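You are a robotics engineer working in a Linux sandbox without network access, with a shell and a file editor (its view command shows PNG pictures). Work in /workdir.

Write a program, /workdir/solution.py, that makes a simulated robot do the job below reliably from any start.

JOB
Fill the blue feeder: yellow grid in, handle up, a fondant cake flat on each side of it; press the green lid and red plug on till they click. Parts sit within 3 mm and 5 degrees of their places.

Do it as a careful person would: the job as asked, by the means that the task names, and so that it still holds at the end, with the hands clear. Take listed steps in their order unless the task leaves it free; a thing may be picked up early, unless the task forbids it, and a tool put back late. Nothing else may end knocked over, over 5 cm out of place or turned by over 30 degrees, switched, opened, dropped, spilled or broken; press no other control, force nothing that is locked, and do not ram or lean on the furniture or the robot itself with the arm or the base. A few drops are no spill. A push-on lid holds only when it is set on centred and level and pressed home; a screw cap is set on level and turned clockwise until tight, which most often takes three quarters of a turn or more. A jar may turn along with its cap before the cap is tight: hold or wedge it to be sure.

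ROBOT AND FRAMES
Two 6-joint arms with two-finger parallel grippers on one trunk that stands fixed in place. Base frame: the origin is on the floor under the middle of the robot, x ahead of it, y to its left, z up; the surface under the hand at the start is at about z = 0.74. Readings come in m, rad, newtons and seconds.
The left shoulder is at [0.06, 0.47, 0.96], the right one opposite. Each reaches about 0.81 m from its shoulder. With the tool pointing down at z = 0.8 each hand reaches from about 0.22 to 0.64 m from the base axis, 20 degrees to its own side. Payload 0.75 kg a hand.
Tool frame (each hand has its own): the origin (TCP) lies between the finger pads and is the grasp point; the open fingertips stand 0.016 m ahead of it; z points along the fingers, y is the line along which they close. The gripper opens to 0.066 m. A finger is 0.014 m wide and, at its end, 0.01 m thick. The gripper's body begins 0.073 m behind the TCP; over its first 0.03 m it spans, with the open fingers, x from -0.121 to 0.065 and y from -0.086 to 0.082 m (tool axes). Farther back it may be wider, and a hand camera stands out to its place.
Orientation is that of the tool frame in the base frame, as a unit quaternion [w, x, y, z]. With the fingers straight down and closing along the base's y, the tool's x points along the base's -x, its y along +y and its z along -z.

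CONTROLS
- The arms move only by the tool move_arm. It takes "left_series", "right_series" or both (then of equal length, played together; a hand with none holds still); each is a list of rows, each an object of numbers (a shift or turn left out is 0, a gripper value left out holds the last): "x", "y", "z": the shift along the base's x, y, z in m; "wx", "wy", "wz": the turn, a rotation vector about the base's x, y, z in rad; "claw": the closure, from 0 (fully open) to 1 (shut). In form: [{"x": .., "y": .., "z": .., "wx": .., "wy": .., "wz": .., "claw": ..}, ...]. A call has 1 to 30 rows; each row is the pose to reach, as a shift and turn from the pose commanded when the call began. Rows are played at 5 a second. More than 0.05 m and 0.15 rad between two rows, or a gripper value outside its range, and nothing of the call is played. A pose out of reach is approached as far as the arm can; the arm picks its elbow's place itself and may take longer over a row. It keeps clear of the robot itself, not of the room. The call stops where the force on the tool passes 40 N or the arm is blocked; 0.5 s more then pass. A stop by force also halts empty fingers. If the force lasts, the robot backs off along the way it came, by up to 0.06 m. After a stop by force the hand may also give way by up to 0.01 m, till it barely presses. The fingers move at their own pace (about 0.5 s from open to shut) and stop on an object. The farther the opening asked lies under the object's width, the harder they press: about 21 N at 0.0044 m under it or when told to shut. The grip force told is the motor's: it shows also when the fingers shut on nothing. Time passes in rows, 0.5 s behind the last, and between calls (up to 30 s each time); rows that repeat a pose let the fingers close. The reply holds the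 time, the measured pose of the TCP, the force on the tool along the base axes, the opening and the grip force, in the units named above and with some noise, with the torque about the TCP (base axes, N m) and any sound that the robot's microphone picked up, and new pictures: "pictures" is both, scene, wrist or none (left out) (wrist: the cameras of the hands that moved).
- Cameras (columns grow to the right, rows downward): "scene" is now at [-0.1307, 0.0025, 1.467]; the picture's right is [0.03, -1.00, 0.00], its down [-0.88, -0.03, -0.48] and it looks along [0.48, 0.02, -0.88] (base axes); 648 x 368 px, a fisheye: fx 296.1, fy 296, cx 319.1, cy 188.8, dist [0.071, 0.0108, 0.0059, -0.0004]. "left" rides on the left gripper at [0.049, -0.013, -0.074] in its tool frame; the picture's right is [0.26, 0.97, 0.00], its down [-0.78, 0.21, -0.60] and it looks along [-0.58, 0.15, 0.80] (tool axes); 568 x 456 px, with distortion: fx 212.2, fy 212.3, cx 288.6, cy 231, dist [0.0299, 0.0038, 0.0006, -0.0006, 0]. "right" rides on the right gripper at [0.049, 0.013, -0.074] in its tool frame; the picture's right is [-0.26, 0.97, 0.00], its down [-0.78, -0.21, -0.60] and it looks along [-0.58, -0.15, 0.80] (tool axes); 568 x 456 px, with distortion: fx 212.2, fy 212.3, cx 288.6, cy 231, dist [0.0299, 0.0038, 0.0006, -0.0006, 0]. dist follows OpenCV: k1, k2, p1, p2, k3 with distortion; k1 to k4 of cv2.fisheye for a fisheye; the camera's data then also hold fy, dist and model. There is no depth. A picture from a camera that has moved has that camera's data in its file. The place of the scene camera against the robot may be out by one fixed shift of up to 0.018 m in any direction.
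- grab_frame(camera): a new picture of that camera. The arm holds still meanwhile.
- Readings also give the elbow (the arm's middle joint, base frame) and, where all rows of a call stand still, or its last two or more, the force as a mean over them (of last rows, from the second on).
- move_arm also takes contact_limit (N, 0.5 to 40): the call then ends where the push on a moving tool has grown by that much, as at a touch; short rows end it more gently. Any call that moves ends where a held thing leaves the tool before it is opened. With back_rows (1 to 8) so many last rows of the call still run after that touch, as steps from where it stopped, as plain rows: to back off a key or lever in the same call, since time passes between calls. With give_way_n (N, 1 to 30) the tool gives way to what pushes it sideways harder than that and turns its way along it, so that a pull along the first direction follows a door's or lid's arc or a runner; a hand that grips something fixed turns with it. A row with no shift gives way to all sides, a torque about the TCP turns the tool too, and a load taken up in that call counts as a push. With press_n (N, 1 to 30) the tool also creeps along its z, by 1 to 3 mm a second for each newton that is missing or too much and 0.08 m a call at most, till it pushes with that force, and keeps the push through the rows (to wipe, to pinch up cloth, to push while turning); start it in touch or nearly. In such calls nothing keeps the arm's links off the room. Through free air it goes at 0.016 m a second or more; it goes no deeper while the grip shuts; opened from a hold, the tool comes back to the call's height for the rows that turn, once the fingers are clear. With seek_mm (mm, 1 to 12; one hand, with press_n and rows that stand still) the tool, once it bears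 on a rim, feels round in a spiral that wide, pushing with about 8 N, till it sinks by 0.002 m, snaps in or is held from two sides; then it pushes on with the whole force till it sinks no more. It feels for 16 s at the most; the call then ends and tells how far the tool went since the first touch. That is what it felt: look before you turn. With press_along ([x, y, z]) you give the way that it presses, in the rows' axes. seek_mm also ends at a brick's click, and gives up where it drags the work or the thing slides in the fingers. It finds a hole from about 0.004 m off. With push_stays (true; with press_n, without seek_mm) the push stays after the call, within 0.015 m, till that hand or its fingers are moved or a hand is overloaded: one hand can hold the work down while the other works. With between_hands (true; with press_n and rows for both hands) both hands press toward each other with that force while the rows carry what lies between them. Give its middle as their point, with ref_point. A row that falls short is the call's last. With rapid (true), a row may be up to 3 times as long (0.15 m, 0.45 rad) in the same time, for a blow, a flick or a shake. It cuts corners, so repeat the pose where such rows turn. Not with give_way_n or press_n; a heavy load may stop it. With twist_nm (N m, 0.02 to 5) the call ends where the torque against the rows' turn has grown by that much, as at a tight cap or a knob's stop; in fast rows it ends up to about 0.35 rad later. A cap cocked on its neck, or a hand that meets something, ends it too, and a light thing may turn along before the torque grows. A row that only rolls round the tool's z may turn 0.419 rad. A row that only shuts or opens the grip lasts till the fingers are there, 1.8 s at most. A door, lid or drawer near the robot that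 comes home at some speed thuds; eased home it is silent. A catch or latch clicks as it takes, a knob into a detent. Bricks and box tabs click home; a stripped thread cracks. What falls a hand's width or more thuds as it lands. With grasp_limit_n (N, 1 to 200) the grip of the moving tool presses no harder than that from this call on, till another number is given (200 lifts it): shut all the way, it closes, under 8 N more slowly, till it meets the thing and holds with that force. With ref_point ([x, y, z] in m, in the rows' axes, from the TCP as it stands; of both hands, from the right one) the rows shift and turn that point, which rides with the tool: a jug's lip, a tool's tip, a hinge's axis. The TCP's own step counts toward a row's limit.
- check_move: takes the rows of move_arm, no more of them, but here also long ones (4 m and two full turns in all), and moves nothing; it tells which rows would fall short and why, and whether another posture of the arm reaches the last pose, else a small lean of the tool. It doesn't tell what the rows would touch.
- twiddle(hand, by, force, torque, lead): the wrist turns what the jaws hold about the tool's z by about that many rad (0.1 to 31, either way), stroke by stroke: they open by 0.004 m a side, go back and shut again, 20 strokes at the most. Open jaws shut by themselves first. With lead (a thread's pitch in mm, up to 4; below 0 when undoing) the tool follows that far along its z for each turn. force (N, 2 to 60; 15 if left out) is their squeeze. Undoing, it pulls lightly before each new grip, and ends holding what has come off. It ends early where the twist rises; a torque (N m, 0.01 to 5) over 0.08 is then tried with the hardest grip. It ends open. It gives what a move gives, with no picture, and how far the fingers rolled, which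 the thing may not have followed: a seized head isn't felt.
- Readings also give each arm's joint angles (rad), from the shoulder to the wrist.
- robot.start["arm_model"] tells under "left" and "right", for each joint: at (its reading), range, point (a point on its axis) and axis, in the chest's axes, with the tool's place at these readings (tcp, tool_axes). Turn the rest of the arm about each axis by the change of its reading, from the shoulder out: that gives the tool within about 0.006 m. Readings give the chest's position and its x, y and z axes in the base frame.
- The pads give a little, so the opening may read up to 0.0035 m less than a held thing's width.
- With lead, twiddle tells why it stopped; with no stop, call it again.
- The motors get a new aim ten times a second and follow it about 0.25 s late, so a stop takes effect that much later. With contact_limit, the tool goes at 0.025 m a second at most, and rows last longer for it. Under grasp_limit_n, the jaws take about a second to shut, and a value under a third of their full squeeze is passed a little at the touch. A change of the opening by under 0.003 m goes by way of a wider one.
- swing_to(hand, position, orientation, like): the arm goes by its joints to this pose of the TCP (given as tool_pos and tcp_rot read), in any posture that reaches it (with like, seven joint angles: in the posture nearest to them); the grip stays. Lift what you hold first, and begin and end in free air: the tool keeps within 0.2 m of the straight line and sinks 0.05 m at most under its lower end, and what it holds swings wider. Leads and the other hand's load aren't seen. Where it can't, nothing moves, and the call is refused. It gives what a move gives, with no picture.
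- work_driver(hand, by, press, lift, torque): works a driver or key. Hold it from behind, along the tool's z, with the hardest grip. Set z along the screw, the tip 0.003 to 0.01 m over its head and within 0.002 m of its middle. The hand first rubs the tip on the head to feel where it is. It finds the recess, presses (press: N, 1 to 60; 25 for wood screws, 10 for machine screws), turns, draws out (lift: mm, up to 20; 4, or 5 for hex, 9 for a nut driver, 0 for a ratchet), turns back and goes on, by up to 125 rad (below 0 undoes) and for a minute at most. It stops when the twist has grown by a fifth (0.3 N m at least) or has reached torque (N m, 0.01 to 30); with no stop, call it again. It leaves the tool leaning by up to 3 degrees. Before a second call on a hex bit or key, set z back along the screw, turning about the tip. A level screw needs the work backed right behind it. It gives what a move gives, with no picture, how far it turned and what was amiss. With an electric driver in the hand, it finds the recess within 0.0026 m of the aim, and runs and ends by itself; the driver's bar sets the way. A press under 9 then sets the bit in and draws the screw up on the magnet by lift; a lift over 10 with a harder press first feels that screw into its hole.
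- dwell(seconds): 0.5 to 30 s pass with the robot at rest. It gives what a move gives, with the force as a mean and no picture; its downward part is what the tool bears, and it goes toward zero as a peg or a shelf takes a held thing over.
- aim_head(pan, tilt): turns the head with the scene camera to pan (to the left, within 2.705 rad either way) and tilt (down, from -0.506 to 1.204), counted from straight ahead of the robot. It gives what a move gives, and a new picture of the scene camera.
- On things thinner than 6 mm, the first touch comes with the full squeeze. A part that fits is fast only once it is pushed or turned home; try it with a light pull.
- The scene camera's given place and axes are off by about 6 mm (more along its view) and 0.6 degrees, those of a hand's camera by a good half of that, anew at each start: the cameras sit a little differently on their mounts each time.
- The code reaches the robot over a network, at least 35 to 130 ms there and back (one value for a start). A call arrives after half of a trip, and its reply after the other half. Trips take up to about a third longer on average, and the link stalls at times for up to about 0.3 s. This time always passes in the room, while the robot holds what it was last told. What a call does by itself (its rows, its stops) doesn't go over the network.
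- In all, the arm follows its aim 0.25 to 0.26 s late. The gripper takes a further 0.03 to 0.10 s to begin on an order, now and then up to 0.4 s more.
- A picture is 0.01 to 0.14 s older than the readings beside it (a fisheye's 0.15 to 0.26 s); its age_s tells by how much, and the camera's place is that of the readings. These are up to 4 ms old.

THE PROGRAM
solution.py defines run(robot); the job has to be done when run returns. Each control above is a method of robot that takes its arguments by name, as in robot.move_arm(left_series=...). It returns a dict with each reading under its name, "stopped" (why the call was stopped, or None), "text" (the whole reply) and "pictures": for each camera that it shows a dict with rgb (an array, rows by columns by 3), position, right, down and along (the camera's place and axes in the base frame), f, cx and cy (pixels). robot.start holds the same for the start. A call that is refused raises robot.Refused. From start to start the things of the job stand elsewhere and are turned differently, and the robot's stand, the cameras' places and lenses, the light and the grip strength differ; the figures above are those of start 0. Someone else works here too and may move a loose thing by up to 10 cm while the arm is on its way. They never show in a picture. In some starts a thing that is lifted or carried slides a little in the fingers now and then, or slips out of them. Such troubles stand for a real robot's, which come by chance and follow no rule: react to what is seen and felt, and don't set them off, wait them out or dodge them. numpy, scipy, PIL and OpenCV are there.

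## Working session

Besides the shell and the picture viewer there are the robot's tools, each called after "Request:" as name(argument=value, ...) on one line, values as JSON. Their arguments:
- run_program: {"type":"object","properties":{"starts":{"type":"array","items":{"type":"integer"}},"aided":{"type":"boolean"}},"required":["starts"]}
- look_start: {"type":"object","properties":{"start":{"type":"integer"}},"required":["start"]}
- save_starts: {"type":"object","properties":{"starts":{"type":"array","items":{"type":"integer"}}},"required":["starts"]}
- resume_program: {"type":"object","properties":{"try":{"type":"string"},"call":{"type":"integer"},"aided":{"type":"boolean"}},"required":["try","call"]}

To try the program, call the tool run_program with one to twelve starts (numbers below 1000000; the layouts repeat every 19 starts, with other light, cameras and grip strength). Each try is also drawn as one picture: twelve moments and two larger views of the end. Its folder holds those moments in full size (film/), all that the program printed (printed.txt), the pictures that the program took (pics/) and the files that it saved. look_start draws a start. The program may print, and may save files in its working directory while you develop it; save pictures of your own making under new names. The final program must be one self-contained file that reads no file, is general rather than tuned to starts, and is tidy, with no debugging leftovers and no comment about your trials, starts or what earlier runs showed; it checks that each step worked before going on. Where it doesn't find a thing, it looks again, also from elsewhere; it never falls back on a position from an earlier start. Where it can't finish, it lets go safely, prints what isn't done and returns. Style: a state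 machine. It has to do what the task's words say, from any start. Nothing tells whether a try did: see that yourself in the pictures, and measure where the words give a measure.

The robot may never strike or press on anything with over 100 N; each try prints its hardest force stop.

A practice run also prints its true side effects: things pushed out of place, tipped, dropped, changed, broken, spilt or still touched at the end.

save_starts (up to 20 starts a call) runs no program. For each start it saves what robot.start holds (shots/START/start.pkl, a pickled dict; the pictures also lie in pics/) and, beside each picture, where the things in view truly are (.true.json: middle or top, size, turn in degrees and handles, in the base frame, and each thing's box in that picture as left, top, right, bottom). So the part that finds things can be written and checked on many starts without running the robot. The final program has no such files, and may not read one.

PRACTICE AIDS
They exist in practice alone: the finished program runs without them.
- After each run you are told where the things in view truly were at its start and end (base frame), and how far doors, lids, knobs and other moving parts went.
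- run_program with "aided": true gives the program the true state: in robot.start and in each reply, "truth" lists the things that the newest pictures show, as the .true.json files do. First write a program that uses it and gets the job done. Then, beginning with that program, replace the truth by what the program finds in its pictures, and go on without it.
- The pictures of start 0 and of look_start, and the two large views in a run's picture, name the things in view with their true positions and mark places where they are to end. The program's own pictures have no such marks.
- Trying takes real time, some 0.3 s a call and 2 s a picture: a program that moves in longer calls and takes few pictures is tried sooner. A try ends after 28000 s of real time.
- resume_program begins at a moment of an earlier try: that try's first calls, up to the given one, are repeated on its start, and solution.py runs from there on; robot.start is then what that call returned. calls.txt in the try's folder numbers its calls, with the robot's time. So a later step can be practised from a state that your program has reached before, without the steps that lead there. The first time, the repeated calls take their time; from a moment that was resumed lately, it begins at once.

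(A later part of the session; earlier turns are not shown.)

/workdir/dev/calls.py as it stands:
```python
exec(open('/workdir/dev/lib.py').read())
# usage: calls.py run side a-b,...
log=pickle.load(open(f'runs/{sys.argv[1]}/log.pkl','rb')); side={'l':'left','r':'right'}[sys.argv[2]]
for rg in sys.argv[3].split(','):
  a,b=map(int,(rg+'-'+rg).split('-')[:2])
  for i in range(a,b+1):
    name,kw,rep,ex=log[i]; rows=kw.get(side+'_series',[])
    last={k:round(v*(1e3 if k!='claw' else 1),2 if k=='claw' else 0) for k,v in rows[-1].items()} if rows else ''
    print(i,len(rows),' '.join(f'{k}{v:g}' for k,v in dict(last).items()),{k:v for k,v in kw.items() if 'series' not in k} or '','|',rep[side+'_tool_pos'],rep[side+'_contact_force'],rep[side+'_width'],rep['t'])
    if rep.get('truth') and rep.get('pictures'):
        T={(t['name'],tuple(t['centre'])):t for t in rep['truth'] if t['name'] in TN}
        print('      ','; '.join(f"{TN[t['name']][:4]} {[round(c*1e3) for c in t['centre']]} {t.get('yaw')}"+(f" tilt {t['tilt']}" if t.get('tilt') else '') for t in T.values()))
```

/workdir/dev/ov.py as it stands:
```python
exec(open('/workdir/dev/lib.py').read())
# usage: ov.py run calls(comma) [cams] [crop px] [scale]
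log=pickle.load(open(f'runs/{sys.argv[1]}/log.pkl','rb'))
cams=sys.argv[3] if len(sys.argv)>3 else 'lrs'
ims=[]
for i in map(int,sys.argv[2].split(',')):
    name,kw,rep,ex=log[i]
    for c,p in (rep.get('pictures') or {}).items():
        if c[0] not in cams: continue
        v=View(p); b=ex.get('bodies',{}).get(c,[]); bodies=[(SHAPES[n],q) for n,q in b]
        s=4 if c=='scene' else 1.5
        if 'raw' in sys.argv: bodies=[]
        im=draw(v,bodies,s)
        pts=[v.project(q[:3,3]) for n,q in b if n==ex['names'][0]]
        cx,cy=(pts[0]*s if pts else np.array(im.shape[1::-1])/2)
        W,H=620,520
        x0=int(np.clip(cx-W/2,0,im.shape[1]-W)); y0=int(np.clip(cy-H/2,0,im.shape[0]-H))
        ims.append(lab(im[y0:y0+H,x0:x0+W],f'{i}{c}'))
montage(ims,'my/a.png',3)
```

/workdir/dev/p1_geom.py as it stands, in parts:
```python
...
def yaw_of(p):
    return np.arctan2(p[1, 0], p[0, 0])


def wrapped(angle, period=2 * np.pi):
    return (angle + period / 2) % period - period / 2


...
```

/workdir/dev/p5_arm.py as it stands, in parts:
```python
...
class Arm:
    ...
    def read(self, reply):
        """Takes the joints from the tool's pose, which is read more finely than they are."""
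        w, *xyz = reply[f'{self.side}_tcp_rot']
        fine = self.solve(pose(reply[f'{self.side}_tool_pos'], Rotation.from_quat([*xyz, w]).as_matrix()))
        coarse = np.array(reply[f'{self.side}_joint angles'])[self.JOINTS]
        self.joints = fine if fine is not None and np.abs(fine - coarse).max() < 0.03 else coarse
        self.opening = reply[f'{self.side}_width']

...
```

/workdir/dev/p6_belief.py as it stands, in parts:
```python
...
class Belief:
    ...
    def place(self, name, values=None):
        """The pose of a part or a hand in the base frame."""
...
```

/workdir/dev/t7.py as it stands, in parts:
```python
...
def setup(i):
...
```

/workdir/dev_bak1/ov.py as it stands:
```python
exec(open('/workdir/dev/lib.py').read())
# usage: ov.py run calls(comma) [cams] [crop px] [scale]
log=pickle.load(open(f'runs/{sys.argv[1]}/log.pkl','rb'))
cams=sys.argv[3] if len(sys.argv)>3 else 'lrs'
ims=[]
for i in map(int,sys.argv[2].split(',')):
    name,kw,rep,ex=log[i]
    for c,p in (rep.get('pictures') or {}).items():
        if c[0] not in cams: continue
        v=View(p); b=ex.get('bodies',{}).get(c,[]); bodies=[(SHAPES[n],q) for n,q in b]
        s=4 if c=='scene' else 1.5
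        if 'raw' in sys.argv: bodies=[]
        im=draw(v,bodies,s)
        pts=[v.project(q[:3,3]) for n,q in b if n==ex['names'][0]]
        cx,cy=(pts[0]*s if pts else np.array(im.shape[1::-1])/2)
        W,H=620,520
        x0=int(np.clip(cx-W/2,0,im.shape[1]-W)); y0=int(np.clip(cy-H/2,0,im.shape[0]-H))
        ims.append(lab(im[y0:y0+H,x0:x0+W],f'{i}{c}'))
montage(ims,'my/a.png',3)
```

```bash
cd /workdir; cat runs/009_start20/trace.txt | cut -c1-200 | sed -n '40,175p'
```

```text
 40 FINAL offset grid [0.2 -1.3 1.6 -0.2 -0.6 -0.0]
 40 == choose grid
 40 plan first cake left 1.4 tilt -10
 40 == approach first cake
 43    see l:firs 0.91/90/3
 43 == reach first cake
 46    hops 2.5 0.2 [0.2 -0.1 -0.4 0.2 -0.1 0.1]
 47    see l:firs 0.85/84/1
 49    see l:firs 0.83/82/1
 49    grip error [0.6 0.7 0.6 -0.0 -0.0 0.2]
 49 == grasp first cake
 50    width 0.0421
 52    see l:firs 0.82/75/1
 52    in hand [0.1 0.0 0.4 0.1 -1.5 0.0]
 52 == carry first cake
 54    see l:feed -  r:feed 0.82/267/3  s:feed 0.86/172/1
 56    see l:firs 0.80/70/0  l:feed 0.92/115/1  r:firs 0.84/127/8  r:feed 0.91/238/0  s:firs 0.80/81/1  s:feed 0.83/129/1
 56    offset [2.7 -0.2 71.4 0.2 -1.4 -0.2] in hand [0.3 -0.3 0.2 0.2 -1.2 0.1]
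 56 == align first cake
 57    hops 1.8 [-1.4 1.1 -1.1 -0.1 0.2 0.2]
 58    see l:firs 0.84/72/0  l:feed 0.92/112/1  r:firs 0.80/105/4  r:feed 0.83/215/1  s:firs 0.65/47/0  s:feed 0.85/115/1
 58    offset [0.8 1.4 50.5 0.0 0.4 0.2] in hand [0.4 -0.4 0.2 0.4 -1.0 0.0]
 58 == lower_cake first cake
 62    hops 1.0 1.1 0.7 [-0.4 0.6 -0.2 -0.1 0.1 -0.1]
 63    see l:firs 0.80/69/18  l:feed 0.95/175/6  r:firs 0.67/51/4  r:feed 0.77/227/10  s:firs 0.72/22/-1  s:feed 0.89/101/1
 63    offset [-0.4 -0.2 22.2 -0.1 -0.1 0.2] in hand [0.2 -0.5 0.7 0.6 -1.2 0.1]
 65    see l:firs 0.91/79/15  l:feed 0.95/183/1  r:firs 0.68/42/2  r:feed 0.77/219/5  s:firs 0.37/12/-1  s:feed 0.84/103/1
 65    offset [-0.1 -0.6 14.2 -0.3 -0.3 0.2] in hand [0.0 -0.5 1.1 0.6 -1.3 0.1]
 65 == release first cake
 67 == check first cake
 68    see l:feed 0.96/244/4  l:firs 0.89/85/7  r:feed 0.72/232/2  r:firs 0.83/49/7  s:feed 0.86/151/1  s:firs 0.87/48/0
 68 FINAL offset first cake [0.3 -4.3 0.3 0.2 -0.3 0.0]
 68 == choose first cake
 68 plan second cake left 7.0 tilt 20
 68 == approach second cake
 71    see l:seco 0.86/97/2
 71 == reach second cake
 74    hops 3.6 1.0 [-0.5 -0.8 -0.1 0.3 -0.1 0.1]
 75    see l:seco 0.82/95/1
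 77    see l:seco 0.81/94/1
 77    grip error [-1.3 -0.2 -1.0 0.3 -0.1 0.2]
 77 == grasp second cake
 78    width 0.0417
 80    see l:seco 0.71/70/2
 80    in hand [0.2 0.3 -0.2 -0.1 -1.0 -0.0]
 80 == carry second cake
 82    see l:feed -  r:feed 0.74/203/5  s:feed 0.92/182/1
 86    see l:seco 0.68/85/3  l:feed 0.67/103/4  r:seco 0.80/105/5  r:feed 0.70/145/3  s:seco 0.90/89/1  s:feed 0.88/131/0
 86    offset [1.2 1.2 63.0 2.3 -3.0 -0.5] in hand [0.2 0.3 -1.0 0.1 -0.2 0.2]
 86 == align second cake
 87    hops 1.7 [-1.6 -0.6 -1.2 0.1 0.0 0.0]
 88    see l:seco 0.74/82/0  l:feed 0.81/115/1  r:seco 0.84/100/1  r:feed 0.69/139/3  s:seco 0.81/73/0  s:feed 0.89/125/0
 88    offset [-0.4 1.7 50.5 0.2 -0.0 0.1] in hand [0.2 0.3 -1.1 0.0 -0.3 0.2]
 88 == lower_cake second cake
 91    hops 0.9 0.6 [-0.6 -0.0 0.1 0.2 0.1 -0.0]
 92    see l:seco 0.86/77/3  l:feed 0.79/162/1  r:seco 0.80/61/2  r:feed 0.70/138/1  s:seco 0.73/43/1  s:feed 0.88/124/0
 92    offset [0.2 0.9 24.6 0.1 -0.4 -0.0] in hand [0.1 0.3 -1.2 -0.1 -0.1 0.2]
 94    see l:seco 0.84/77/1  l:feed 0.75/147/1  r:seco 0.80/60/6  r:feed 0.72/168/4  s:seco 0.81/27/0  s:feed 0.86/122/0
 94    offset [0.6 0.1 16.0 -0.1 -0.5 -0.1] in hand [0.1 0.4 -1.3 -0.2 -0.0 0.3]
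 94 == release second cake
 96 == check second cake
 97    see l:feed 0.87/179/5  l:seco 0.48/47/-1  r:feed 0.69/197/2  r:seco 0.88/65/6  s:feed 0.84/152/2  s:seco 0.88/52/1
 97 FINAL offset second cake [2.7 2.5 0.3 -0.5 -0.1 -0.4]
 97 == choose second cake
 97 plan lid right 7.8 tilt 35
 97 == approach lid
101    see r:lid 0.80/175/9
101 == reach lid
103    hops 1.3 [-0.7 -0.9 -1.2 -0.2 -0.1 0.4]
104    see r:lid 0.67/185/9
106    see r:lid 0.72/183/2
106    grip error [-0.4 -2.0 -1.0 0.1 0.3 0.5]
106 == grasp lid
107    width 0.0373
109    see r:lid 0.63/153/1
109    in hand [-2.4 -0.1 0.1 0.6 -0.1 0.4]
109 == carry lid
112    see r:feed 0.70/71/2  l:feed 0.76/171/5  s:feed 0.85/156/2
113    TEXT stopped in row 10 (right hand): the held thing left the tool; the commanded pose is now the measured one
113 TROUBLE stopped in row 10 (right hand): the held thing left the tool; the commanded pose is now the measured one
113 == recover lid
114 == choose lid
115    searched left missing []
115 plan lid right 9.5 tilt 30
115 == approach lid
118    see r:lid 0.86/191/6
118 == reach lid
120    hops 1.3 [-0.3 1.3 0.5 0.3 -0.2 0.1]
121    see r:lid 0.74/171/1
123    see r:lid 0.65/151/0
123    grip error [0.6 0.6 -0.2 0.2 -0.2 0.1]
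123 == grasp lid
124    width 0.0367
126    see r:lid 0.51/113/0
126    in hand [0.2 -0.0 -0.8 0.3 -0.2 0.3]
126 == carry lid
127    see r:feed 0.81/28/2  l:feed 0.78/160/2  s:feed 0.90/164/2
129    see r:lid 0.63/123/0  r:feed -  l:lid 0.94/238/5  l:feed 0.92/111/30  s:lid 0.64/71/1  s:feed 0.79/73/0
129    offset [2.0 1.4 30.3 0.2 -0.0 1.4] in hand [0.3 -0.0 -0.7 0.3 -0.3 0.2]
129 == align lid
131    hops 1.0 0.4 [0.2 -0.4 -0.1 0.0 -0.3 0.1]
132    see r:lid 0.63/119/0  r:feed -  l:lid 0.96/218/1  l:feed 0.94/78/1  s:lid 0.86/85/1  s:feed 0.81/51/0
132    offset [-0.6 -0.3 11.6 -0.2 0.0 0.0] in hand [0.2 -0.0 -0.7 0.3 -0.3 0.2]
132 == lower lid
134    see r:lid 0.65/122/0  r:feed -  l:lid 0.96/221/1  l:feed 0.93/70/0  s:lid 0.81/90/1  s:feed 0.78/42/0
134    offset [0.9 -0.4 1.9 -0.4 -0.3 0.0] in hand [0.2 -0.0 -0.7 0.4 -0.3 0.3]
134 == press lid
135    TEXT heard: snap
135    press 19 [-1.5, -1.4, 18.7] [0.4849, 0.0636, 0.814] None
135 == release lid
137 TROUBLE the right arm fell short
137 == recover lid
137 == choose lid
137 plan lid left 1.1 tilt 15
137 == approach lid
142    see l:lid 0.80/185/2
142 == reach lid
144    hops 0.9 [0.0 -0.9 1.7 -0.2 0.4 -0.1]
145    see l:lid 0.85/187/1
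147    see l:lid 0.69/151/1
147    grip error [-0.4 0.3 0.7 0.1 0.4 -0.1]
147 == grasp lid
148    width 0.0372
150    see l:lid 0.75/146/1
150    in hand [-1.0 0.2 0.3 0.4 -1.2 -0.1]
150 == carry lid
154    see l:feed -  r:feed 0.65/90/2  s:feed 0.40/32/-1
156    see l:lid 0.79/151/0  l:feed -  r:lid 0.91/242/10  r:feed 0.39/30/-1  s:lid 0.86/116/2  s:feed 0.55/60/7
156    offset [-1.4 2.8 21.5 1.0 -0.3 1.0] in hand [-1.0 0.2 0.3 0.4 -1.4 -0.1]
156 == align lid
157    TEXT stopped in row 8 (left hand): the force on the tool passed its limit at 40 N (the readings are from after the stop); the commanded pose is now the measured one
157 TROUBLE stopped in row 8 (left hand): the force on the tool passed its limit at 40 N (the readings are from after the stop); the commanded pose is now the measured one
157 == recover lid
159    see l:lid 0.72/146/0
159 == carry lid
160    see l:feed -  r:feed 0.35/39/-1  s:feed 0.63/55/41
```

```bash
cd /workdir; cat runs/010_start0/trace.txt | cut -c1-200 | head -70; cat runs/010_start0/printed.txt | tail -5
```

```text
  0 mount right True
  0 mount left True
  5 left glide [ -1.8   0.1   0.4  -0.7  -1.7  -2.3] play [  3.0 -16.0   9.0   4.0  -6.0  -4.0]
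  6 left 17 [  0.0  -0.2   0.7  -0.8 -14.6  -8.1] ch [  0.1   1.4   8.5  -4.9 -14.9  -2.2] play [  2.6   2.5  12.8   1.1  -8.2   3.3]
  7 left 14 [  0.3   0.1   3.5   0.7 -10.7   2.6] ch [  0.1   1.7   9.0   0.6  -9.6   5.0] play [  2.9   4.2  21.5   3.5 -17.8   1.3]
  8 left 14 [ -0.3  -0.8   0.8  -4.9  -8.6  -0.7] ch [  0.1   1.6   8.5   2.6  -9.3  -5.7] play [  3.3   4.9  21.1   2.8 -15.9  -0.8]
  9 left 14 [  0.5   0.9  -1.2   3.7 -14.4  -0.9] ch [  0.1   0.3   2.0  -3.6  -0.5   1.0] play [  3.1   5.8  17.9   4.4 -14.9  -0.5]
 10 left 11 [ -1.0  -0.0  -0.7  -2.1  -5.2   1.4] ch [  0.1   0.9   4.2   5.6  -6.8  -1.7] play [  3.5   5.5  14.3   3.2 -13.6  -0.6]
 11 left 8 [ -0.3  -0.1   2.3  -3.5 -12.1   3.0] ch [  0.1   1.3   5.1  -2.7  -8.8  -3.9] play [  2.6  10.2  12.5   0.2 -13.2  -4.8]
 12 left 5 [  1.0  -0.9   3.8  -6.3 -19.5  -4.0] ch [  0.1   3.3  11.4   0.5 -14.4  -7.6] play [  3.2   9.8  25.2   1.2 -21.0  -2.1]
 13 left 2 [ -0.1   0.8  -2.0   0.9 -17.8  -3.0] ch [  0.1   4.4  14.2   3.0 -12.1  -0.2] play [  2.5  12.9  14.6  10.0 -13.9   1.7]
 14 left 0 [ -0.4   0.6  -0.1  -0.4 -11.8   4.3] ch [  0.1  -0.1   0.1   2.6  -3.1   1.7] play [  2.8  12.4  14.8   9.5 -17.2   0.8]
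 15 left 0 [ -1.2   0.4  -5.3  -3.5  -9.3   2.4] ch [  0.1  -0.1   0.1   0.7  -3.2  -5.4] play [  3.1  10.2   0.5   2.6  -4.5  -0.7]
 16 left 0 [ -0.1   1.4  -5.8   2.3 -18.6   0.1] ch [  0.1  -0.1   0.1  -3.1  -4.8  -3.3] play [  2.4  11.6  -2.0   5.4  -7.4  -3.4]
 18 left glide [ -1.0   1.4  -2.5  -4.1   1.2  -3.0] play [  3.0 -16.0   9.0   4.0  -6.0  -4.0]
 19 left 17 [ -0.2  -0.1   5.1 -11.0  -0.7  -5.4] ch [  0.1  -0.1   0.1   0.9  -7.9   0.5] play [  3.9 -17.7  25.7   2.2 -22.7  -2.6]
 20 left 14 [  0.0  -0.2   1.0 -12.8  -3.9  -0.4] ch [  0.1   3.5  20.3   1.9 -23.1  -2.1] play [  3.1   5.9  20.0   4.1 -16.9  -2.0]
 21 left 14 [ -0.4   0.1   0.8 -11.0  -2.9  -2.0] ch [  0.1   0.4   2.4  -0.3  -1.9  -0.1] play [  3.1   6.5  21.9   3.6 -20.9  -1.0]
 22 left 14 [ -0.2  -0.1   0.8 -11.1  -5.6  -1.4] ch [  0.1   0.3   2.0  -0.8  -3.7   1.0] play [  2.5   7.2  23.2   5.3 -22.3  -1.0]
 23 left 11 [ -0.2  -0.1  -0.2 -12.8  -6.7   0.2] ch [  0.1   2.0   8.9   0.5 -10.5  -1.9] play [  2.3  10.0  16.7   4.1 -16.3   0.4]
 24 left 8 [ -0.4   0.7  -2.4  -9.7  -1.8   9.3] ch [  0.1   1.6   6.2  -0.2  -7.8  -2.6] play [  2.6   9.7  10.0   3.5 -12.7  -8.2]
 25 left 5 [ -0.0   0.4  -0.9 -12.5  -9.7  -0.5] ch [  0.1  -0.1   0.1   1.2  -3.6 -10.5] play [  2.5  10.4   2.8   4.2  -5.9  -4.7]
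 26 left 2 [  0.8  -0.3   2.3 -17.3 -14.5  -2.4] ch [  0.1   1.4   4.3   2.1  -6.9  -1.9] play [  3.1  12.5   5.0   5.3  -5.8  -1.6]
 27 left 0 [ -1.0  -0.5   1.6 -16.9  -8.6  -2.2] ch [  0.1   3.1   8.5   3.8  -7.9  -0.6] play [  1.8  15.0   5.6   4.2  -8.9  -1.6]
 28 left 0 [ -0.5  -0.2  -1.1 -15.6 -12.8  -1.3] ch [  0.1   1.1   3.2  -4.7  -5.5   1.2] play [  1.4  15.1   2.1  -1.9  -5.0   0.4]
 29 left 0 [ -0.5  -0.2  -1.4 -15.6 -12.8  -1.3] ch [  0.1  -0.1   0.1  -2.7  -0.6   1.6] play [  1.5  14.8   1.6  -4.7  -4.9   7.1]
 31 left glide [ -0.3   0.1  -2.8   3.1   2.5  -1.7] play [ -3.0 -16.0   9.0   4.0  -6.0  -4.0]
 32 left 17 [ -0.0  -0.2  -0.1   0.4   4.4   6.6] ch [  0.1  -0.1   0.1  -0.8  -1.4   1.4] play [ -2.8 -14.6   4.6   2.4  -1.1  -4.8]
 33 left 14 [ -0.7   0.2   0.7  -1.1   3.3  -4.8] ch [  0.1   0.7   8.3   0.2  -7.8  -8.9] play [ -1.9 -11.2  -0.2  -2.9  -0.8  -2.3]
 34 left 14 [ -0.4  -0.4  -0.8  -2.7   2.2  -3.1] ch [  0.1  -0.1   0.1  -2.1  -2.7   4.1] play [ -2.2 -13.3  -1.6  -9.9   2.4   6.2]
 35 left 14 [  0.3   0.5   0.3   0.4   1.0   4.4] ch [  0.1  -0.1   0.1  -3.0   0.3   3.5] play [ -1.9 -10.2  -3.1  -7.1   1.6   0.9]
 36 left 11 [  0.9  -0.0   1.9  -2.7  -2.1   3.7] ch [  0.1   1.1   8.9   3.8 -10.4  -7.8] play [ -1.6  -9.9   1.6   0.7  -0.3  -7.9]
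 37 left 8 [ -1.0   0.0   0.1  -4.1   0.2  -5.5] ch [  0.1   1.8  12.7   4.9 -11.2  -7.4] play [ -2.2  13.9  -7.4  -2.4   4.0  -0.3]
 38 left 5 [  0.7  -0.6   2.1  -8.3  -5.4   1.6] ch [  0.1   1.4   7.5  -2.4 -11.6   2.0] play [ -1.9  15.7  -5.0  -6.5   5.5   2.8]
 39 left 2 [  0.6   0.8   0.4  -2.4  -5.1   2.9] ch [  0.1   2.6  11.9   2.2  -9.9  -4.8] play [ -1.8  18.1  -6.7   3.2   4.6  -5.7]
 40 left 0 [  0.4  -0.0   0.8  -8.6  -4.5   5.7] ch [  0.1   1.3   5.4   5.5  -7.5  -5.7] play [ -1.7  21.5 -12.5   3.5  10.8  -9.6]
 41 left 0 [ -1.0  -0.8  -1.6 -11.3  -0.8  -3.8] ch [  0.1   0.4   1.8   1.6  -1.1  -6.1] play [ -1.7  18.0 -11.8  -3.8  11.8  -3.6]
 42 left 0 [ -0.0   1.4  -2.7  -1.4  -5.3  -4.3] ch [  0.1  -0.1   0.1  -6.5   0.1   4.7] play [ -1.1  18.8 -14.3  -5.0   8.3   4.7]
 44 left glide [  0.9   0.2  -2.7  -2.2  -0.4  -0.9] play [ -3.0 -16.0   9.0   4.0  -6.0  -4.0]
 45 left 17 [  0.2   0.4   0.5  -2.5   6.7   4.7] ch [  0.1  -0.1   0.1   3.9   1.6   1.3] play [ -2.4 -15.4   8.4   4.2   0.4  -4.1]
 46 left 14 [ -0.2   0.1   3.9  -3.6   3.2  -4.6] ch [  0.1   0.9   9.8   3.5 -11.2  -8.1] play [ -2.9 -13.5  17.4   6.5 -17.7  -7.2]
 47 left 14 [  0.6   0.3  -2.4  -5.0   3.0   1.2] ch [  0.1   1.1  10.9   0.8 -12.6   0.9] play [ -1.9 -13.1   8.2   5.9  -7.7  -4.9]
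 48 left 14 [ -0.7  -0.2  -2.9  -8.0   8.9   1.3] ch [  0.1  -0.1   0.1   3.0   0.5  -1.1] play [ -2.0 -12.6   4.5   2.1  -5.2  -5.3]
 49 left 11 [ -0.2   0.3  -0.0  -8.0   2.7  -0.2] ch [  0.1  -0.1   0.1  -3.2  -1.1  -1.3] play [ -2.2  -7.6  -5.4  -2.3   1.7  -3.1]
 50 left 8 [  0.4   0.2   1.0  -9.4  -2.6  -4.8] ch [  0.1   1.3   7.4   1.2 -10.0  -2.8] play [ -1.9  12.7  -4.6  -0.7   1.2   2.2]
 51 left 5 [ -1.5   0.1   0.5 -12.5   7.2   0.2] ch [  0.1   2.0   9.5   3.4 -10.5   1.4] play [ -1.9  17.3 -12.8  -2.2   3.2   7.5]
 52 left 2 [  1.8  -0.3   3.0 -12.5  -6.6   3.3] ch [  0.1   2.0   7.9  -3.5 -13.9  -4.2] play [ -1.7  15.6   0.3   1.3  -3.3  -3.8]
 53 left 0 [  0.5  -0.2   3.4 -13.9  -2.5   2.4] ch [  0.1   2.9  11.1   7.4  -7.5  -6.2] play [ -1.8  20.8   1.4   8.0  -5.0  -6.8]
 54 left 0 [ -0.1   0.7  -2.0 -12.5  -0.5   4.9] ch [  0.1   2.0   7.4   2.6  -6.9  -4.7] play [ -1.6  24.4 -11.9   8.2   5.0  -8.7]
 55 left 0 [ -1.0  -0.4  -2.8 -18.3   0.1  -5.5] ch [  0.1  -0.1   0.1   2.2  -2.8  -5.9] play [ -1.4  22.8 -13.2   1.5   6.1  -0.6]
    rig.follow(side,[rig.joints_for(side,raised(P,0.05))])
                     ~~~~~~~~~~~~~~^^^^^^^^^^^^^^^^^^^^^
  File "solution.py", line 1061, in joints_for
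    raise Trouble(f'a pose is out of reach of the {side} hand')
<run_path>.Trouble: a pose is out of reach of the right hand
```

```bash
cd /workdir; python3 dev/ov.py 009_start22 444,448,455,474,21,30 lr; python3 dev/calls.py 009_start22 r 444-449,481-484
```

```text
444 1 z0 {'pictures': 'wrist'} | [0.3848, -0.2571, 0.8436] [7.0, 5.8, -3.7] 0.0571 1143.8
       feed [367, 72, 767] -89.0; grid [366, 71, 766] -89.0; cake [339, 70, 766] -88.0; cake [393, 73, 766] 91.0; lid [382, -250, 754] -93.0; plug [460, -363, 751] -169.0
445 6 x2 y4 z-53 wx7 wy-32 wz6  | [0.388, -0.251, 0.8006] [1.6, 2.4, 2.7] 0.0571 1146.0
446 12 x3 y0 z-4 wx9 wy-9 wz-7  | [0.3915, -0.251, 0.7969] [0.9, 2.0, 3.6] 0.0571 1149.0
447 12 x-2 y-1 z-1 wx-9 wy12 wz1  | [0.3881, -0.2518, 0.7958] [1.8, 1.8, 2.7] 0.0571 1151.9
448 1 z0 {'pictures': 'wrist'} | [0.388, -0.2521, 0.795] [2.0, 1.4, 3.5] 0.0571 1152.7
       feed [367, 72, 767] -89.0; grid [366, 71, 766] -89.0; cake [339, 70, 766] -88.0; cake [393, 73, 766] 91.0; lid [339, -195, 754] -93.0; plug [460, -363, 751] -169.0
449 10 x5 y5 z76 wx28 wy-34 wz-4  | [0.3905, -0.2498, 0.8587] [0.5, 0.7, -5.2] 0.0571 1158.0
481 1 z0 {'pictures': 'both'} | [0.3705, 0.0698, 0.8144] [-4.2, -9.1, 8.2] 0.0367 1239.3
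       feed [367, 72, 767] -89.0; lid [368, 73, 801] 91.0
482 15 z0 {'press_n': 19, 'press_along': [0, 0, -1]} | [0.3737, 0.0765, 0.8128] [-5.7, -11.3, 19.3] 0.0367 1243.9
483 1 claw0.14  | [0.3787, 0.0745, 0.8109] [-2.2, -4.7, 17.6] 0.0575 1244.9
484 10 x3 y1 z83 wx13 wy-14 wz-10  | [0.3715, 0.0666, 0.8472] [2.6, 3.0, -5.2] 0.057 1247.5
```

View /workdir/my/a.png

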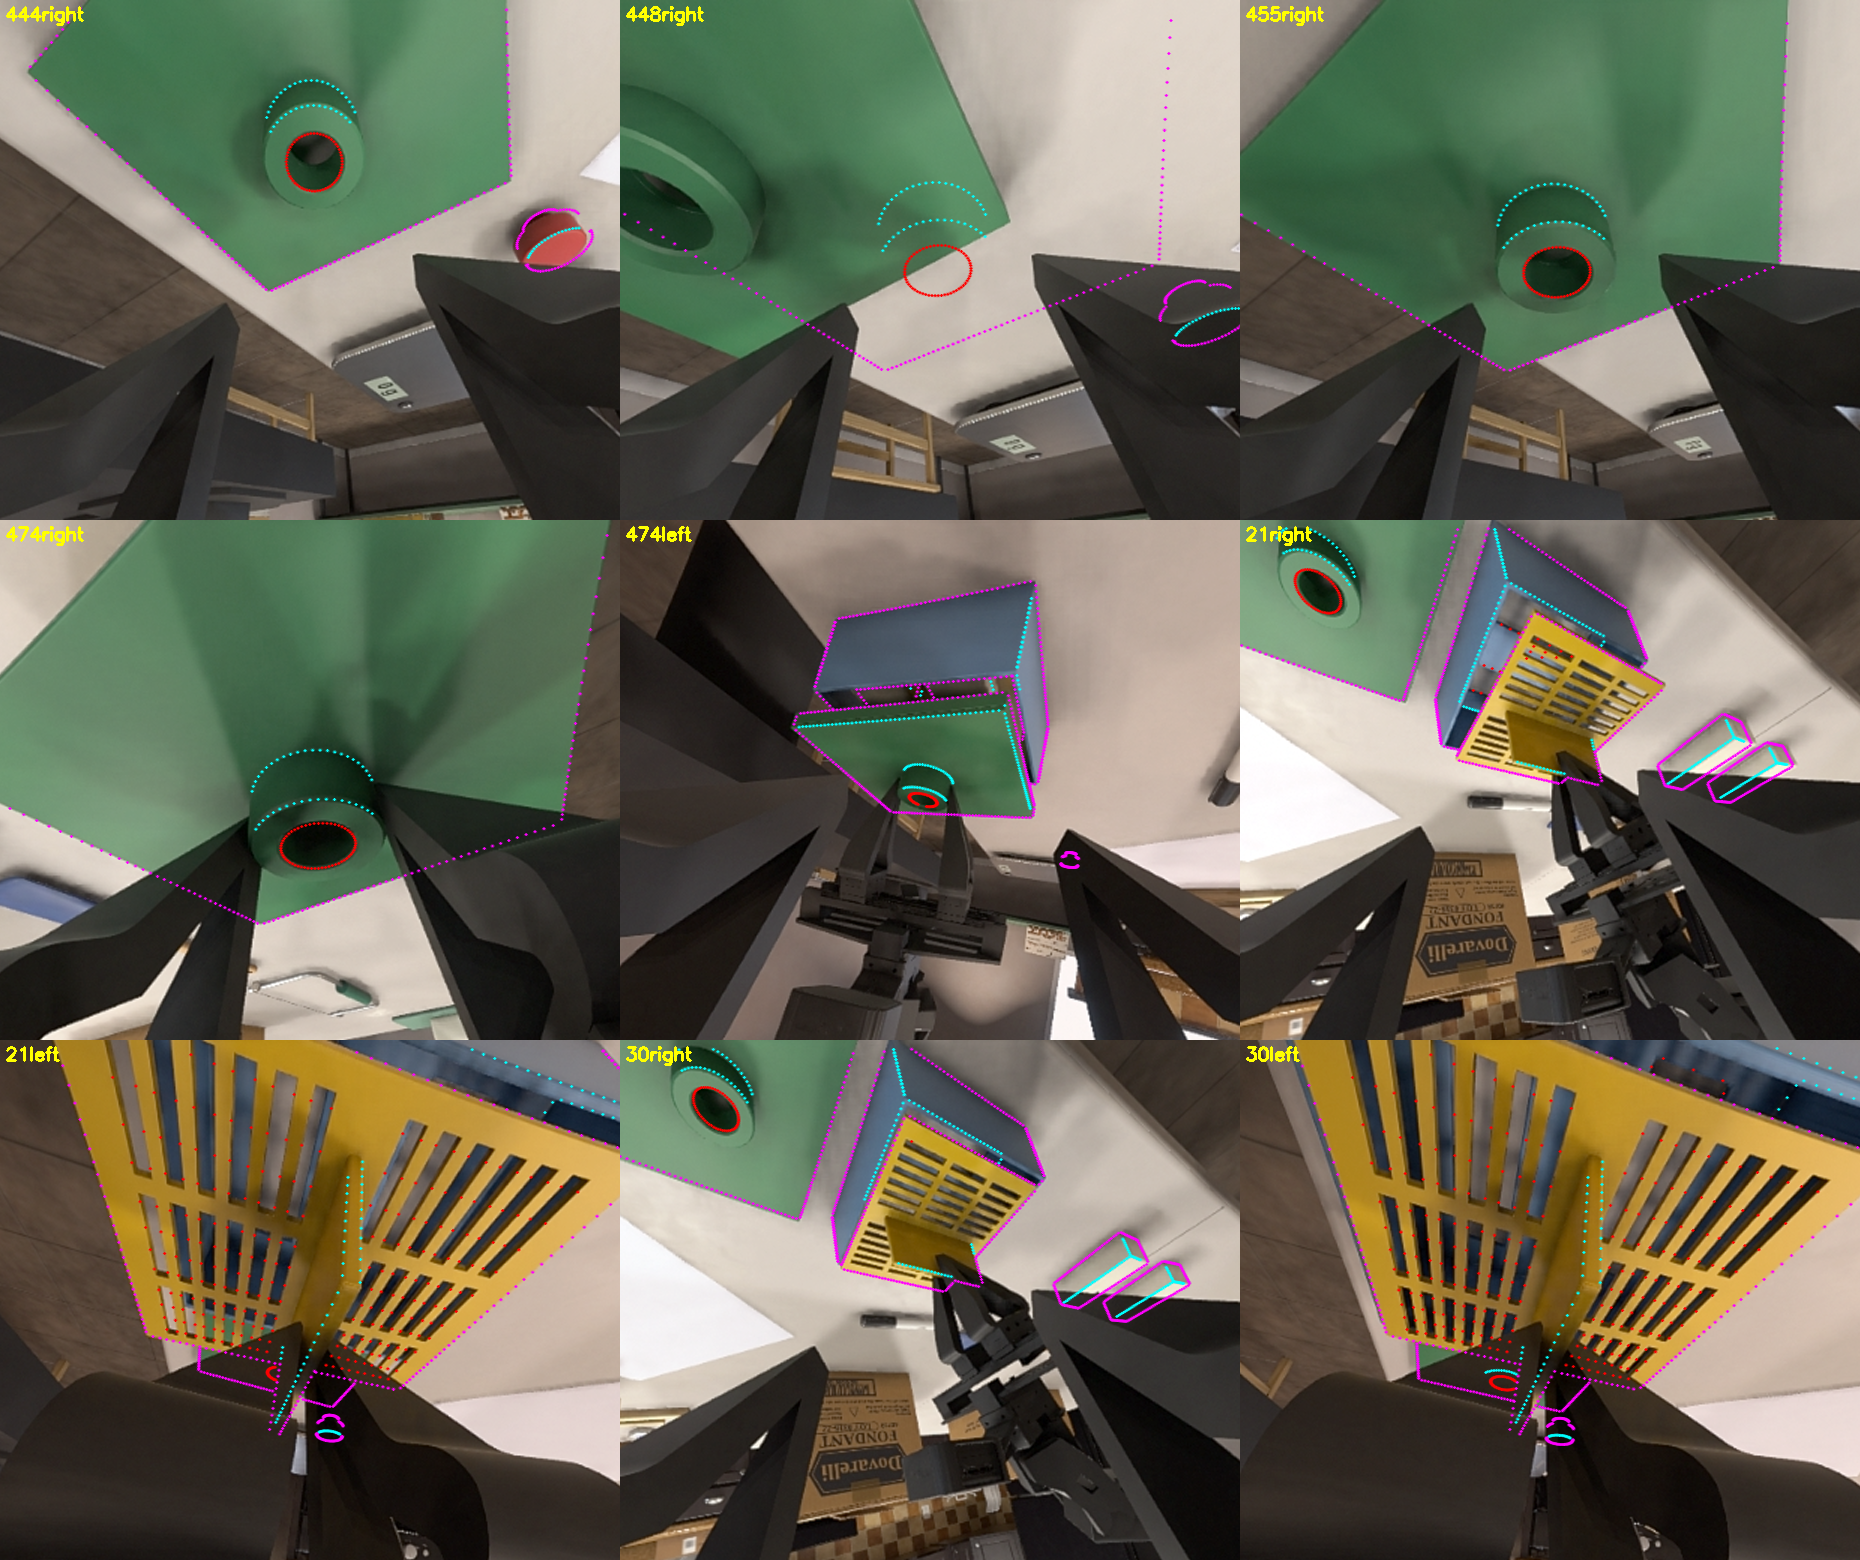

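```bash
cd /workdir; cat dev/t7.py; cat dev/t6.py; ls shots; for s in 20 21 22; do python3 - <<EOF
import pickle
log=pickle.load(open('runs/009_start$s/log.pkl','rb'))
seen={}
for i in range(6):
  if i<len(log):
    for t in log[i][2].get('truth') or []:
      if any(k in t['name'] for k in ('feeder','grid','cake','plug')): seen[(t['name'],tuple(t['centre']))]=t.get('yaw')
print($s,seen)
EOF
done
```

```text
exec(open('/workdir/dev/lib.py').read())
def setup(i):
    s=pickle.load(open(f'shots/{i}/start.pkl','rb'))
    arms={h:Arm(h,s) for h in SIDES}; B=Belief(arms)
    T={(t['name'],tuple(t['centre'])):t for c in('scene','left','right') for t in json.load(open(f'shots/{i}/pics/000_{c}.true.json'))['things'] if t['name'] in TN}
    cakes=list(CAKES)
    for t in T.values():
        n=TN[t['name']]; n=cakes.pop(0) if n=='cake' else n
        B.put(n,flat_pose(*t['centre'][:2],TABLE,t['yaw']*DEG),None,variances(1,1))
    return B,Planner(B)
if __name__=='__main__':
  for i in map(int,sys.argv[1:]):
    B,P=setup(i); out=f'{i}: '; t0=time.time(); taken=[]
    for st in STEPS:
        seats=[s for s in st.seats if not any(np.allclose(s[:3,3],t) for t in taken)]
        p=P.plan(st,seats)
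        if p.side is None: out+=f'| {st.part[:4]} NONE '; B.put(st.part,B.place(st.host)@seats[0],st.host,variances(1,1)); taken.append(seats[0][:3,3]); continue
        taken.append(p.seat[:3,3])
        hand=B.place(st.host)@p.seat@p.grip
        others=np.vstack([P.balls(p.side,B.joints_for(p.side,raised(hand,u))) for u in (0,st.entry+.03)])
        o=SIDES[p.side=='left']; tg=raised(B.place(st.host)@p.seat,st.entry)
        q=P.viewpoint(o,tg,others)
        if q is None: v='NOVIEW'
        else:
            d=(B.hand_at(o,q)@B.mounts[o])[:3,3]-tg[:3,3]; v=f'v{np.linalg.norm(d):.2f}/{np.arcsin(unit(d)[2])/DEG:.0f}/{np.arctan2(d[1],d[0])/DEG:.0f}'
        out+=f'| {st.part[:4]} {p.side[0]} c{p.cost:.0f} t{np.arcsin(p.grip[2,0])/DEG:.0f} {v} '
        B.put(st.part,B.place(st.host)@p.seat,st.host,variances(1,1))
    print(out,'%.1fs'%(time.time()-t0))
exec(open('/workdir/dev/lib.py').read())
for i in map(int,sys.argv[1:]):
    s=pickle.load(open(f'shots/{i}/start.pkl','rb')); t0=time.time()
    arms={h:Arm(h,s) for h in SIDES}; B=Belief(arms)
    truth=[t for c in('scene','left','right') for t in json.load(open(f'shots/{i}/pics/000_{c}.true.json'))['things'] if t['name'] in TN]
    V={c:View(p) for c,p in s['pictures'].items()}; B.set_scene_camera(V['scene'].read_pose)
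    out=f'{i}: '
    for h in SIDES:
        m=calibrate_mount(V[h],h,arms[h].opening)
        if m is None: out+=f'[no mount {h}] '
        else: B.set_mount(h,m)
    for n in SHAPES:
        g=B.search('scene',V['scene'],n)
        if not g: out+=f'| {n} MISSING '; continue
        g=B.last
        p=B.place(n); t=min([t for t in truth if TN[t['name']] in n],key=lambda t:np.linalg.norm(p[:2,3]-t['centre'][:2]))
        out+=f"| {n[:4]} {g.support:.2f} {np.linalg.norm(p[:2,3]-t['centre'][:2])*1e3:.0f}mm {0 if n==PLUG else wrapped(yaw_of(p)-t['yaw']*DEG,np.pi)/DEG:.0f}d "
    out+='\n    '
    for h in SIDES:
        for n in list(B.parents):
            g=B.sight(h,V[h],n)
            if g:
                B.fuse(h,n,g); su=B.surprise
                out+=f'{h[0]}:{n[:4]} {g.support:.2f}/{g.edges}/{su:.0f} '
    print(out,'%.1fs'%(time.time()-t0))
    q=arms['left'].joints+np.random.randn(6)*.2
    assert np.abs(arms['left'].solve(arms['left'].forward(q))-q).max()<3e-3,(arms['left'].solve(arms['left'].forward(q))-q)
0
1
10
11
12
13
14
15
16
17
18
2
3
4
5
6
7
8
9
20 {('fondant feeder', (0.481, 0.055, 0.767)): -95.0, ('bee grid', (0.448, 0.248, 0.762)): -108.0, ('fondant cake', (0.39, 0.396, 0.759)): -61.0, ('fondant cake', (0.543, 0.419, 0.759)): 89.0, ('feeder lid', (0.476, -0.091, 0.754)): -88.0, ('vent plug', (0.394, -0.201, 0.751)): -49.0}
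21 {('fondant feeder', (0.5, -0.001, 0.767)): -91.0, ('bee grid', (0.572, 0.157, 0.762)): -96.0, ('fondant cake', (0.409, 0.276, 0.759)): -93.0, ('fondant cake', (0.62, 0.396, 0.759)): -77.0, ('feeder lid', (0.485, -0.141, 0.754)): -91.0, ('vent plug', (0.613, -0.123, 0.751)): 53.0}
22 {('fondant feeder', (0.383, -0.11, 0.767)): -90.0, ('bee grid', (0.432, 0.067, 0.762)): 0.0, ('fondant cake', (0.394, 0.173, 0.759)): 2.0, ('fondant cake', (0.4, 0.311, 0.759)): -171.0, ('feeder lid', (0.382, -0.25, 0.754)): -93.0, ('vent plug', (0.46, -0.363, 0.751)): -169.0}
```

```bash
cd /workdir; (python3 dev/t7.py 0 1 2 3 4 5 6 7 8 9 > my/t7a.txt &  python3 dev/t7.py 10 11 12 13 14 15 16 17 18 > my/t7b.txt; wait); cat my/t7a.txt my/t7b.txt; python3 - <<'EOF'
exec(open('/workdir/dev/t7.py').read().split("if __name__")[0])
for i in range(19):
    B,P=setup(i)
    print(i,' '.join(f"{n[:4]}({B.place(n)[0,3]:.2f},{B.place(n)[1,3]:.2f},{wrapped(yaw_of(B.place(n)),np.pi)/DEG:.0f})" for n in SHAPES if n in B.parents))
EOF
```

```text
0: | grid l c4 t0 v0.26/32/-150 | firs l c1 t0 v0.26/32/-150 | seco l c1 t0 v0.26/32/-150 | lid r c2 t-15 v0.26/32/105 | plug r c2 t-15 v0.26/32/105  5.1s
1: | grid l c7 t10 v0.22/32/-135 | firs l c1 t10 v0.22/32/-75 | seco l c7 t-20 v0.26/32/-150 | lid r c7 t-35 v0.26/42/120 | plug r c7 t-35 v0.22/32/120  4.0s
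2: | grid l c20 t-30 v0.26/32/-90 | firs l c6 t-20 v0.30/42/-135 | seco l c23 t-35 v0.26/32/-90 | lid r c5 t-25 v0.26/42/120 | plug r c5 t-30 v0.26/42/120  2.9s
3: | grid l c19 t-30 v0.26/32/-45 | firs l c8 t-25 v0.30/42/-45 | seco l c18 t-35 v0.26/32/-90 | lid r c0 t0 v0.26/32/150 | plug r c0 t0 v0.26/32/105  4.9s
4: | grid l c6 t10 v0.22/32/-60 | firs l c1 t-10 v0.26/32/-150 | seco l c4 t-15 v0.30/42/-135 | lid r c1 t-15 v0.26/32/105 | plug r c1 t-15 v0.26/32/105  4.6s
5: | grid l c13 t-20 v0.26/32/-150 | firs l c4 t-15 v0.26/32/-150 | seco l c17 t-30 v0.30/42/-150 | lid r c4 t-25 v0.26/32/105 | plug r c3 t-25 v0.26/32/75  4.1s
6: | grid l c4 t0 v0.26/32/-75 | firs l c1 t0 v0.26/32/-75 | seco l c1 t0 v0.26/32/-75 | lid l c4 t-25 v0.26/42/-135 | plug r c5 t-30 v0.26/32/75  3.9s
7: | grid l c4 t0 v0.26/32/-150 | firs l c1 t0 v0.26/32/-150 | seco l c1 t0 v0.26/32/-150 | lid l c4 t-25 v0.26/42/-120 | plug r c7 t-35 v0.26/32/60  4.1s
8: | grid l c13 t-20 v0.26/32/-150 | firs l c16 t-15 v0.30/42/-135 | seco l c23 t-30 v0.26/42/-150 | lid r c11 t-40 v0.22/32/105 | plug r c10 t-35 v0.26/42/90  3.0s
9: | grid l c7 t10 v0.22/32/-120 | firs l c1 t10 v0.26/42/-120 | seco l c7 t-20 v0.26/42/-150 | lid l c9 t-35 v0.26/42/-120 | plug r c6 t-30 v0.26/42/105  3.9s
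10: | grid l c4 t0 v0.26/32/-150 | firs l c1 t0 v0.26/32/-45 | seco l c1 t0 v0.30/32/-60 | lid r c1 t10 v0.22/32/60 | plug r c1 t-10 v0.26/32/-180  5.2s
11: | grid l c5 t0 v0.26/32/-105 | firs l c1 t0 v0.26/32/-150 | seco l c1 t10 v0.26/42/-120 | lid l c4 t-25 v0.26/42/-120 | plug r c4 t-25 v0.26/32/90  4.8s
12: | grid l c4 t0 v0.30/32/-60 | firs l c1 t0 v0.26/32/-45 | seco l c1 t0 v0.30/32/-60 | lid r c1 t10 v0.22/32/60 | plug r c1 t10 v0.22/32/75  4.7s
13: | grid l c4 t0 v0.26/32/-60 | firs l c1 t0 v0.26/32/-60 | seco l c1 t0 v0.26/32/-60 | lid r c1 t10 v0.22/32/60 | plug r c1 t-15 v0.26/32/90  4.8s
14: | grid l c5 t0 v0.26/32/-150 | firs l c1 t0 v0.26/32/-150 | seco l c2 t10 v0.26/42/-135 | lid r c4 t-25 v0.26/32/60 | plug r c4 t-25 v0.26/42/105  4.7s
15: | grid r c16 t-25 v0.26/32/150 | firs l c9 t-20 v0.26/42/-45 | seco NONE | lid r c0 t0 v0.26/32/135 | plug r c0 t0 v0.26/32/165  3.6s
16: | grid l c5 t10 v0.22/32/-105 | firs l c1 t-10 v0.30/42/-105 | seco l c2 t10 v0.22/32/-105 | lid r c10 t-30 v0.26/32/90 | plug r c7 t-35 v0.22/32/105  4.0s
17: | grid l c7 t10 v0.22/32/-45 | firs l c2 t10 v0.22/32/-45 | seco l c5 t-20 v0.26/42/-150 | lid r c0 t0 v0.26/32/150 | plug r c2 t-15 v0.26/32/105  4.5s
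18: | grid l c17 t-25 v0.30/42/-135 | firs l c5 t-20 v0.30/42/-135 | seco l c21 t-35 v0.26/42/-150 | lid r c13 t-40 v0.22/32/120 | plug r c9 t-35 v0.26/42/90  4.4s
0 feed(0.34,0.06,86) lid(0.34,-0.09,80) grid(0.32,0.21,83) firs(0.41,0.47,-18) seco(0.33,0.32,-9) plug(0.35,-0.20,70)
1 feed(0.48,0.06,85) lid(0.48,-0.09,-88) grid(0.45,0.25,72) firs(0.39,0.40,-61) seco(0.54,0.42,89) plug(0.39,-0.20,-49)
2 feed(0.50,-0.00,89) lid(0.48,-0.14,89) grid(0.57,0.16,84) firs(0.41,0.28,87) seco(0.62,0.40,-77) plug(0.61,-0.12,53)
3 feed(0.38,-0.11,-90) lid(0.38,-0.25,87) grid(0.43,0.07,0) firs(0.39,0.17,2) seco(0.40,0.31,9) plug(0.46,-0.36,11)
4 feed(0.42,0.01,87) lid(0.46,-0.13,-90) grid(0.52,0.15,-90) firs(0.42,0.36,-75) seco(0.56,0.28,-75) plug(0.43,-0.23,-2)
5 feed(0.48,0.01,82) lid(0.45,-0.15,88) grid(0.49,0.15,-90) firs(0.56,0.33,-88) seco(0.46,0.39,77) plug(0.59,-0.13,-80)
6 feed(0.39,0.10,76) lid(0.43,-0.05,-88) grid(0.38,0.27,-90) firs(0.41,0.38,9) seco(0.52,0.24,-88) plug(0.33,-0.16,-42)
7 feed(0.44,0.09,86) lid(0.43,-0.05,88) grid(0.52,0.27,81) firs(0.37,0.36,3) seco(0.52,0.39,10) plug(0.41,-0.16,69)
8 feed(0.52,0.05,85) lid(0.50,-0.11,-88) grid(0.49,0.23,-89) firs(0.62,0.27,81) seco(0.54,0.39,4) plug(0.61,-0.11,-76)
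9 feed(0.48,0.05,-85) lid(0.41,-0.10,-89) grid(0.49,0.20,-88) firs(0.40,0.35,6) seco(0.53,0.35,-3) plug(0.54,-0.13,22)
10 feed(0.29,0.07,89) lid(0.30,-0.08,-88) grid(0.30,0.24,71) firs(0.42,0.18,84) seco(0.28,0.35,-2) plug(0.22,-0.18,-79)
11 feed(0.43,0.06,-87) lid(0.39,-0.09,-88) grid(0.39,0.21,84) firs(0.35,0.40,88) seco(0.49,0.33,-5) plug(0.44,-0.19,-10)
12 feed(0.32,0.06,-89) lid(0.33,-0.10,-85) grid(0.42,0.20,82) firs(0.35,0.40,-78) seco(0.47,0.34,-81) plug(0.28,-0.20,-88)
13 feed(0.37,0.04,-88) lid(0.38,-0.10,88) grid(0.34,0.22,15) firs(0.45,0.46,-29) seco(0.48,0.24,43) plug(0.33,-0.21,-53)
14 feed(0.43,0.05,85) lid(0.46,-0.10,88) grid(0.47,0.21,-84) firs(0.41,0.38,-38) seco(0.55,0.38,-56) plug(0.37,-0.21,21)
15 feed(0.38,-0.10,79) lid(0.36,-0.25,-87) grid(0.44,0.06,81) firs(0.31,0.18,-70) seco(0.49,0.19,-43) plug(0.37,-0.35,56)
16 feed(0.47,0.07,-72) lid(0.46,-0.10,-86) grid(0.42,0.22,-90) firs(0.41,0.39,27) seco(0.53,0.34,75) plug(0.49,-0.20,63)
17 feed(0.38,-0.04,-85) lid(0.38,-0.23,75) grid(0.38,0.12,30) firs(0.35,0.32,17) seco(0.48,0.28,-56) plug(0.53,-0.09,-75)
18 feed(0.53,0.04,89) lid(0.48,-0.10,88) grid(0.54,0.23,-2) firs(0.41,0.27,71) seco(0.55,0.36,85) plug(0.47,-0.21,14)
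```

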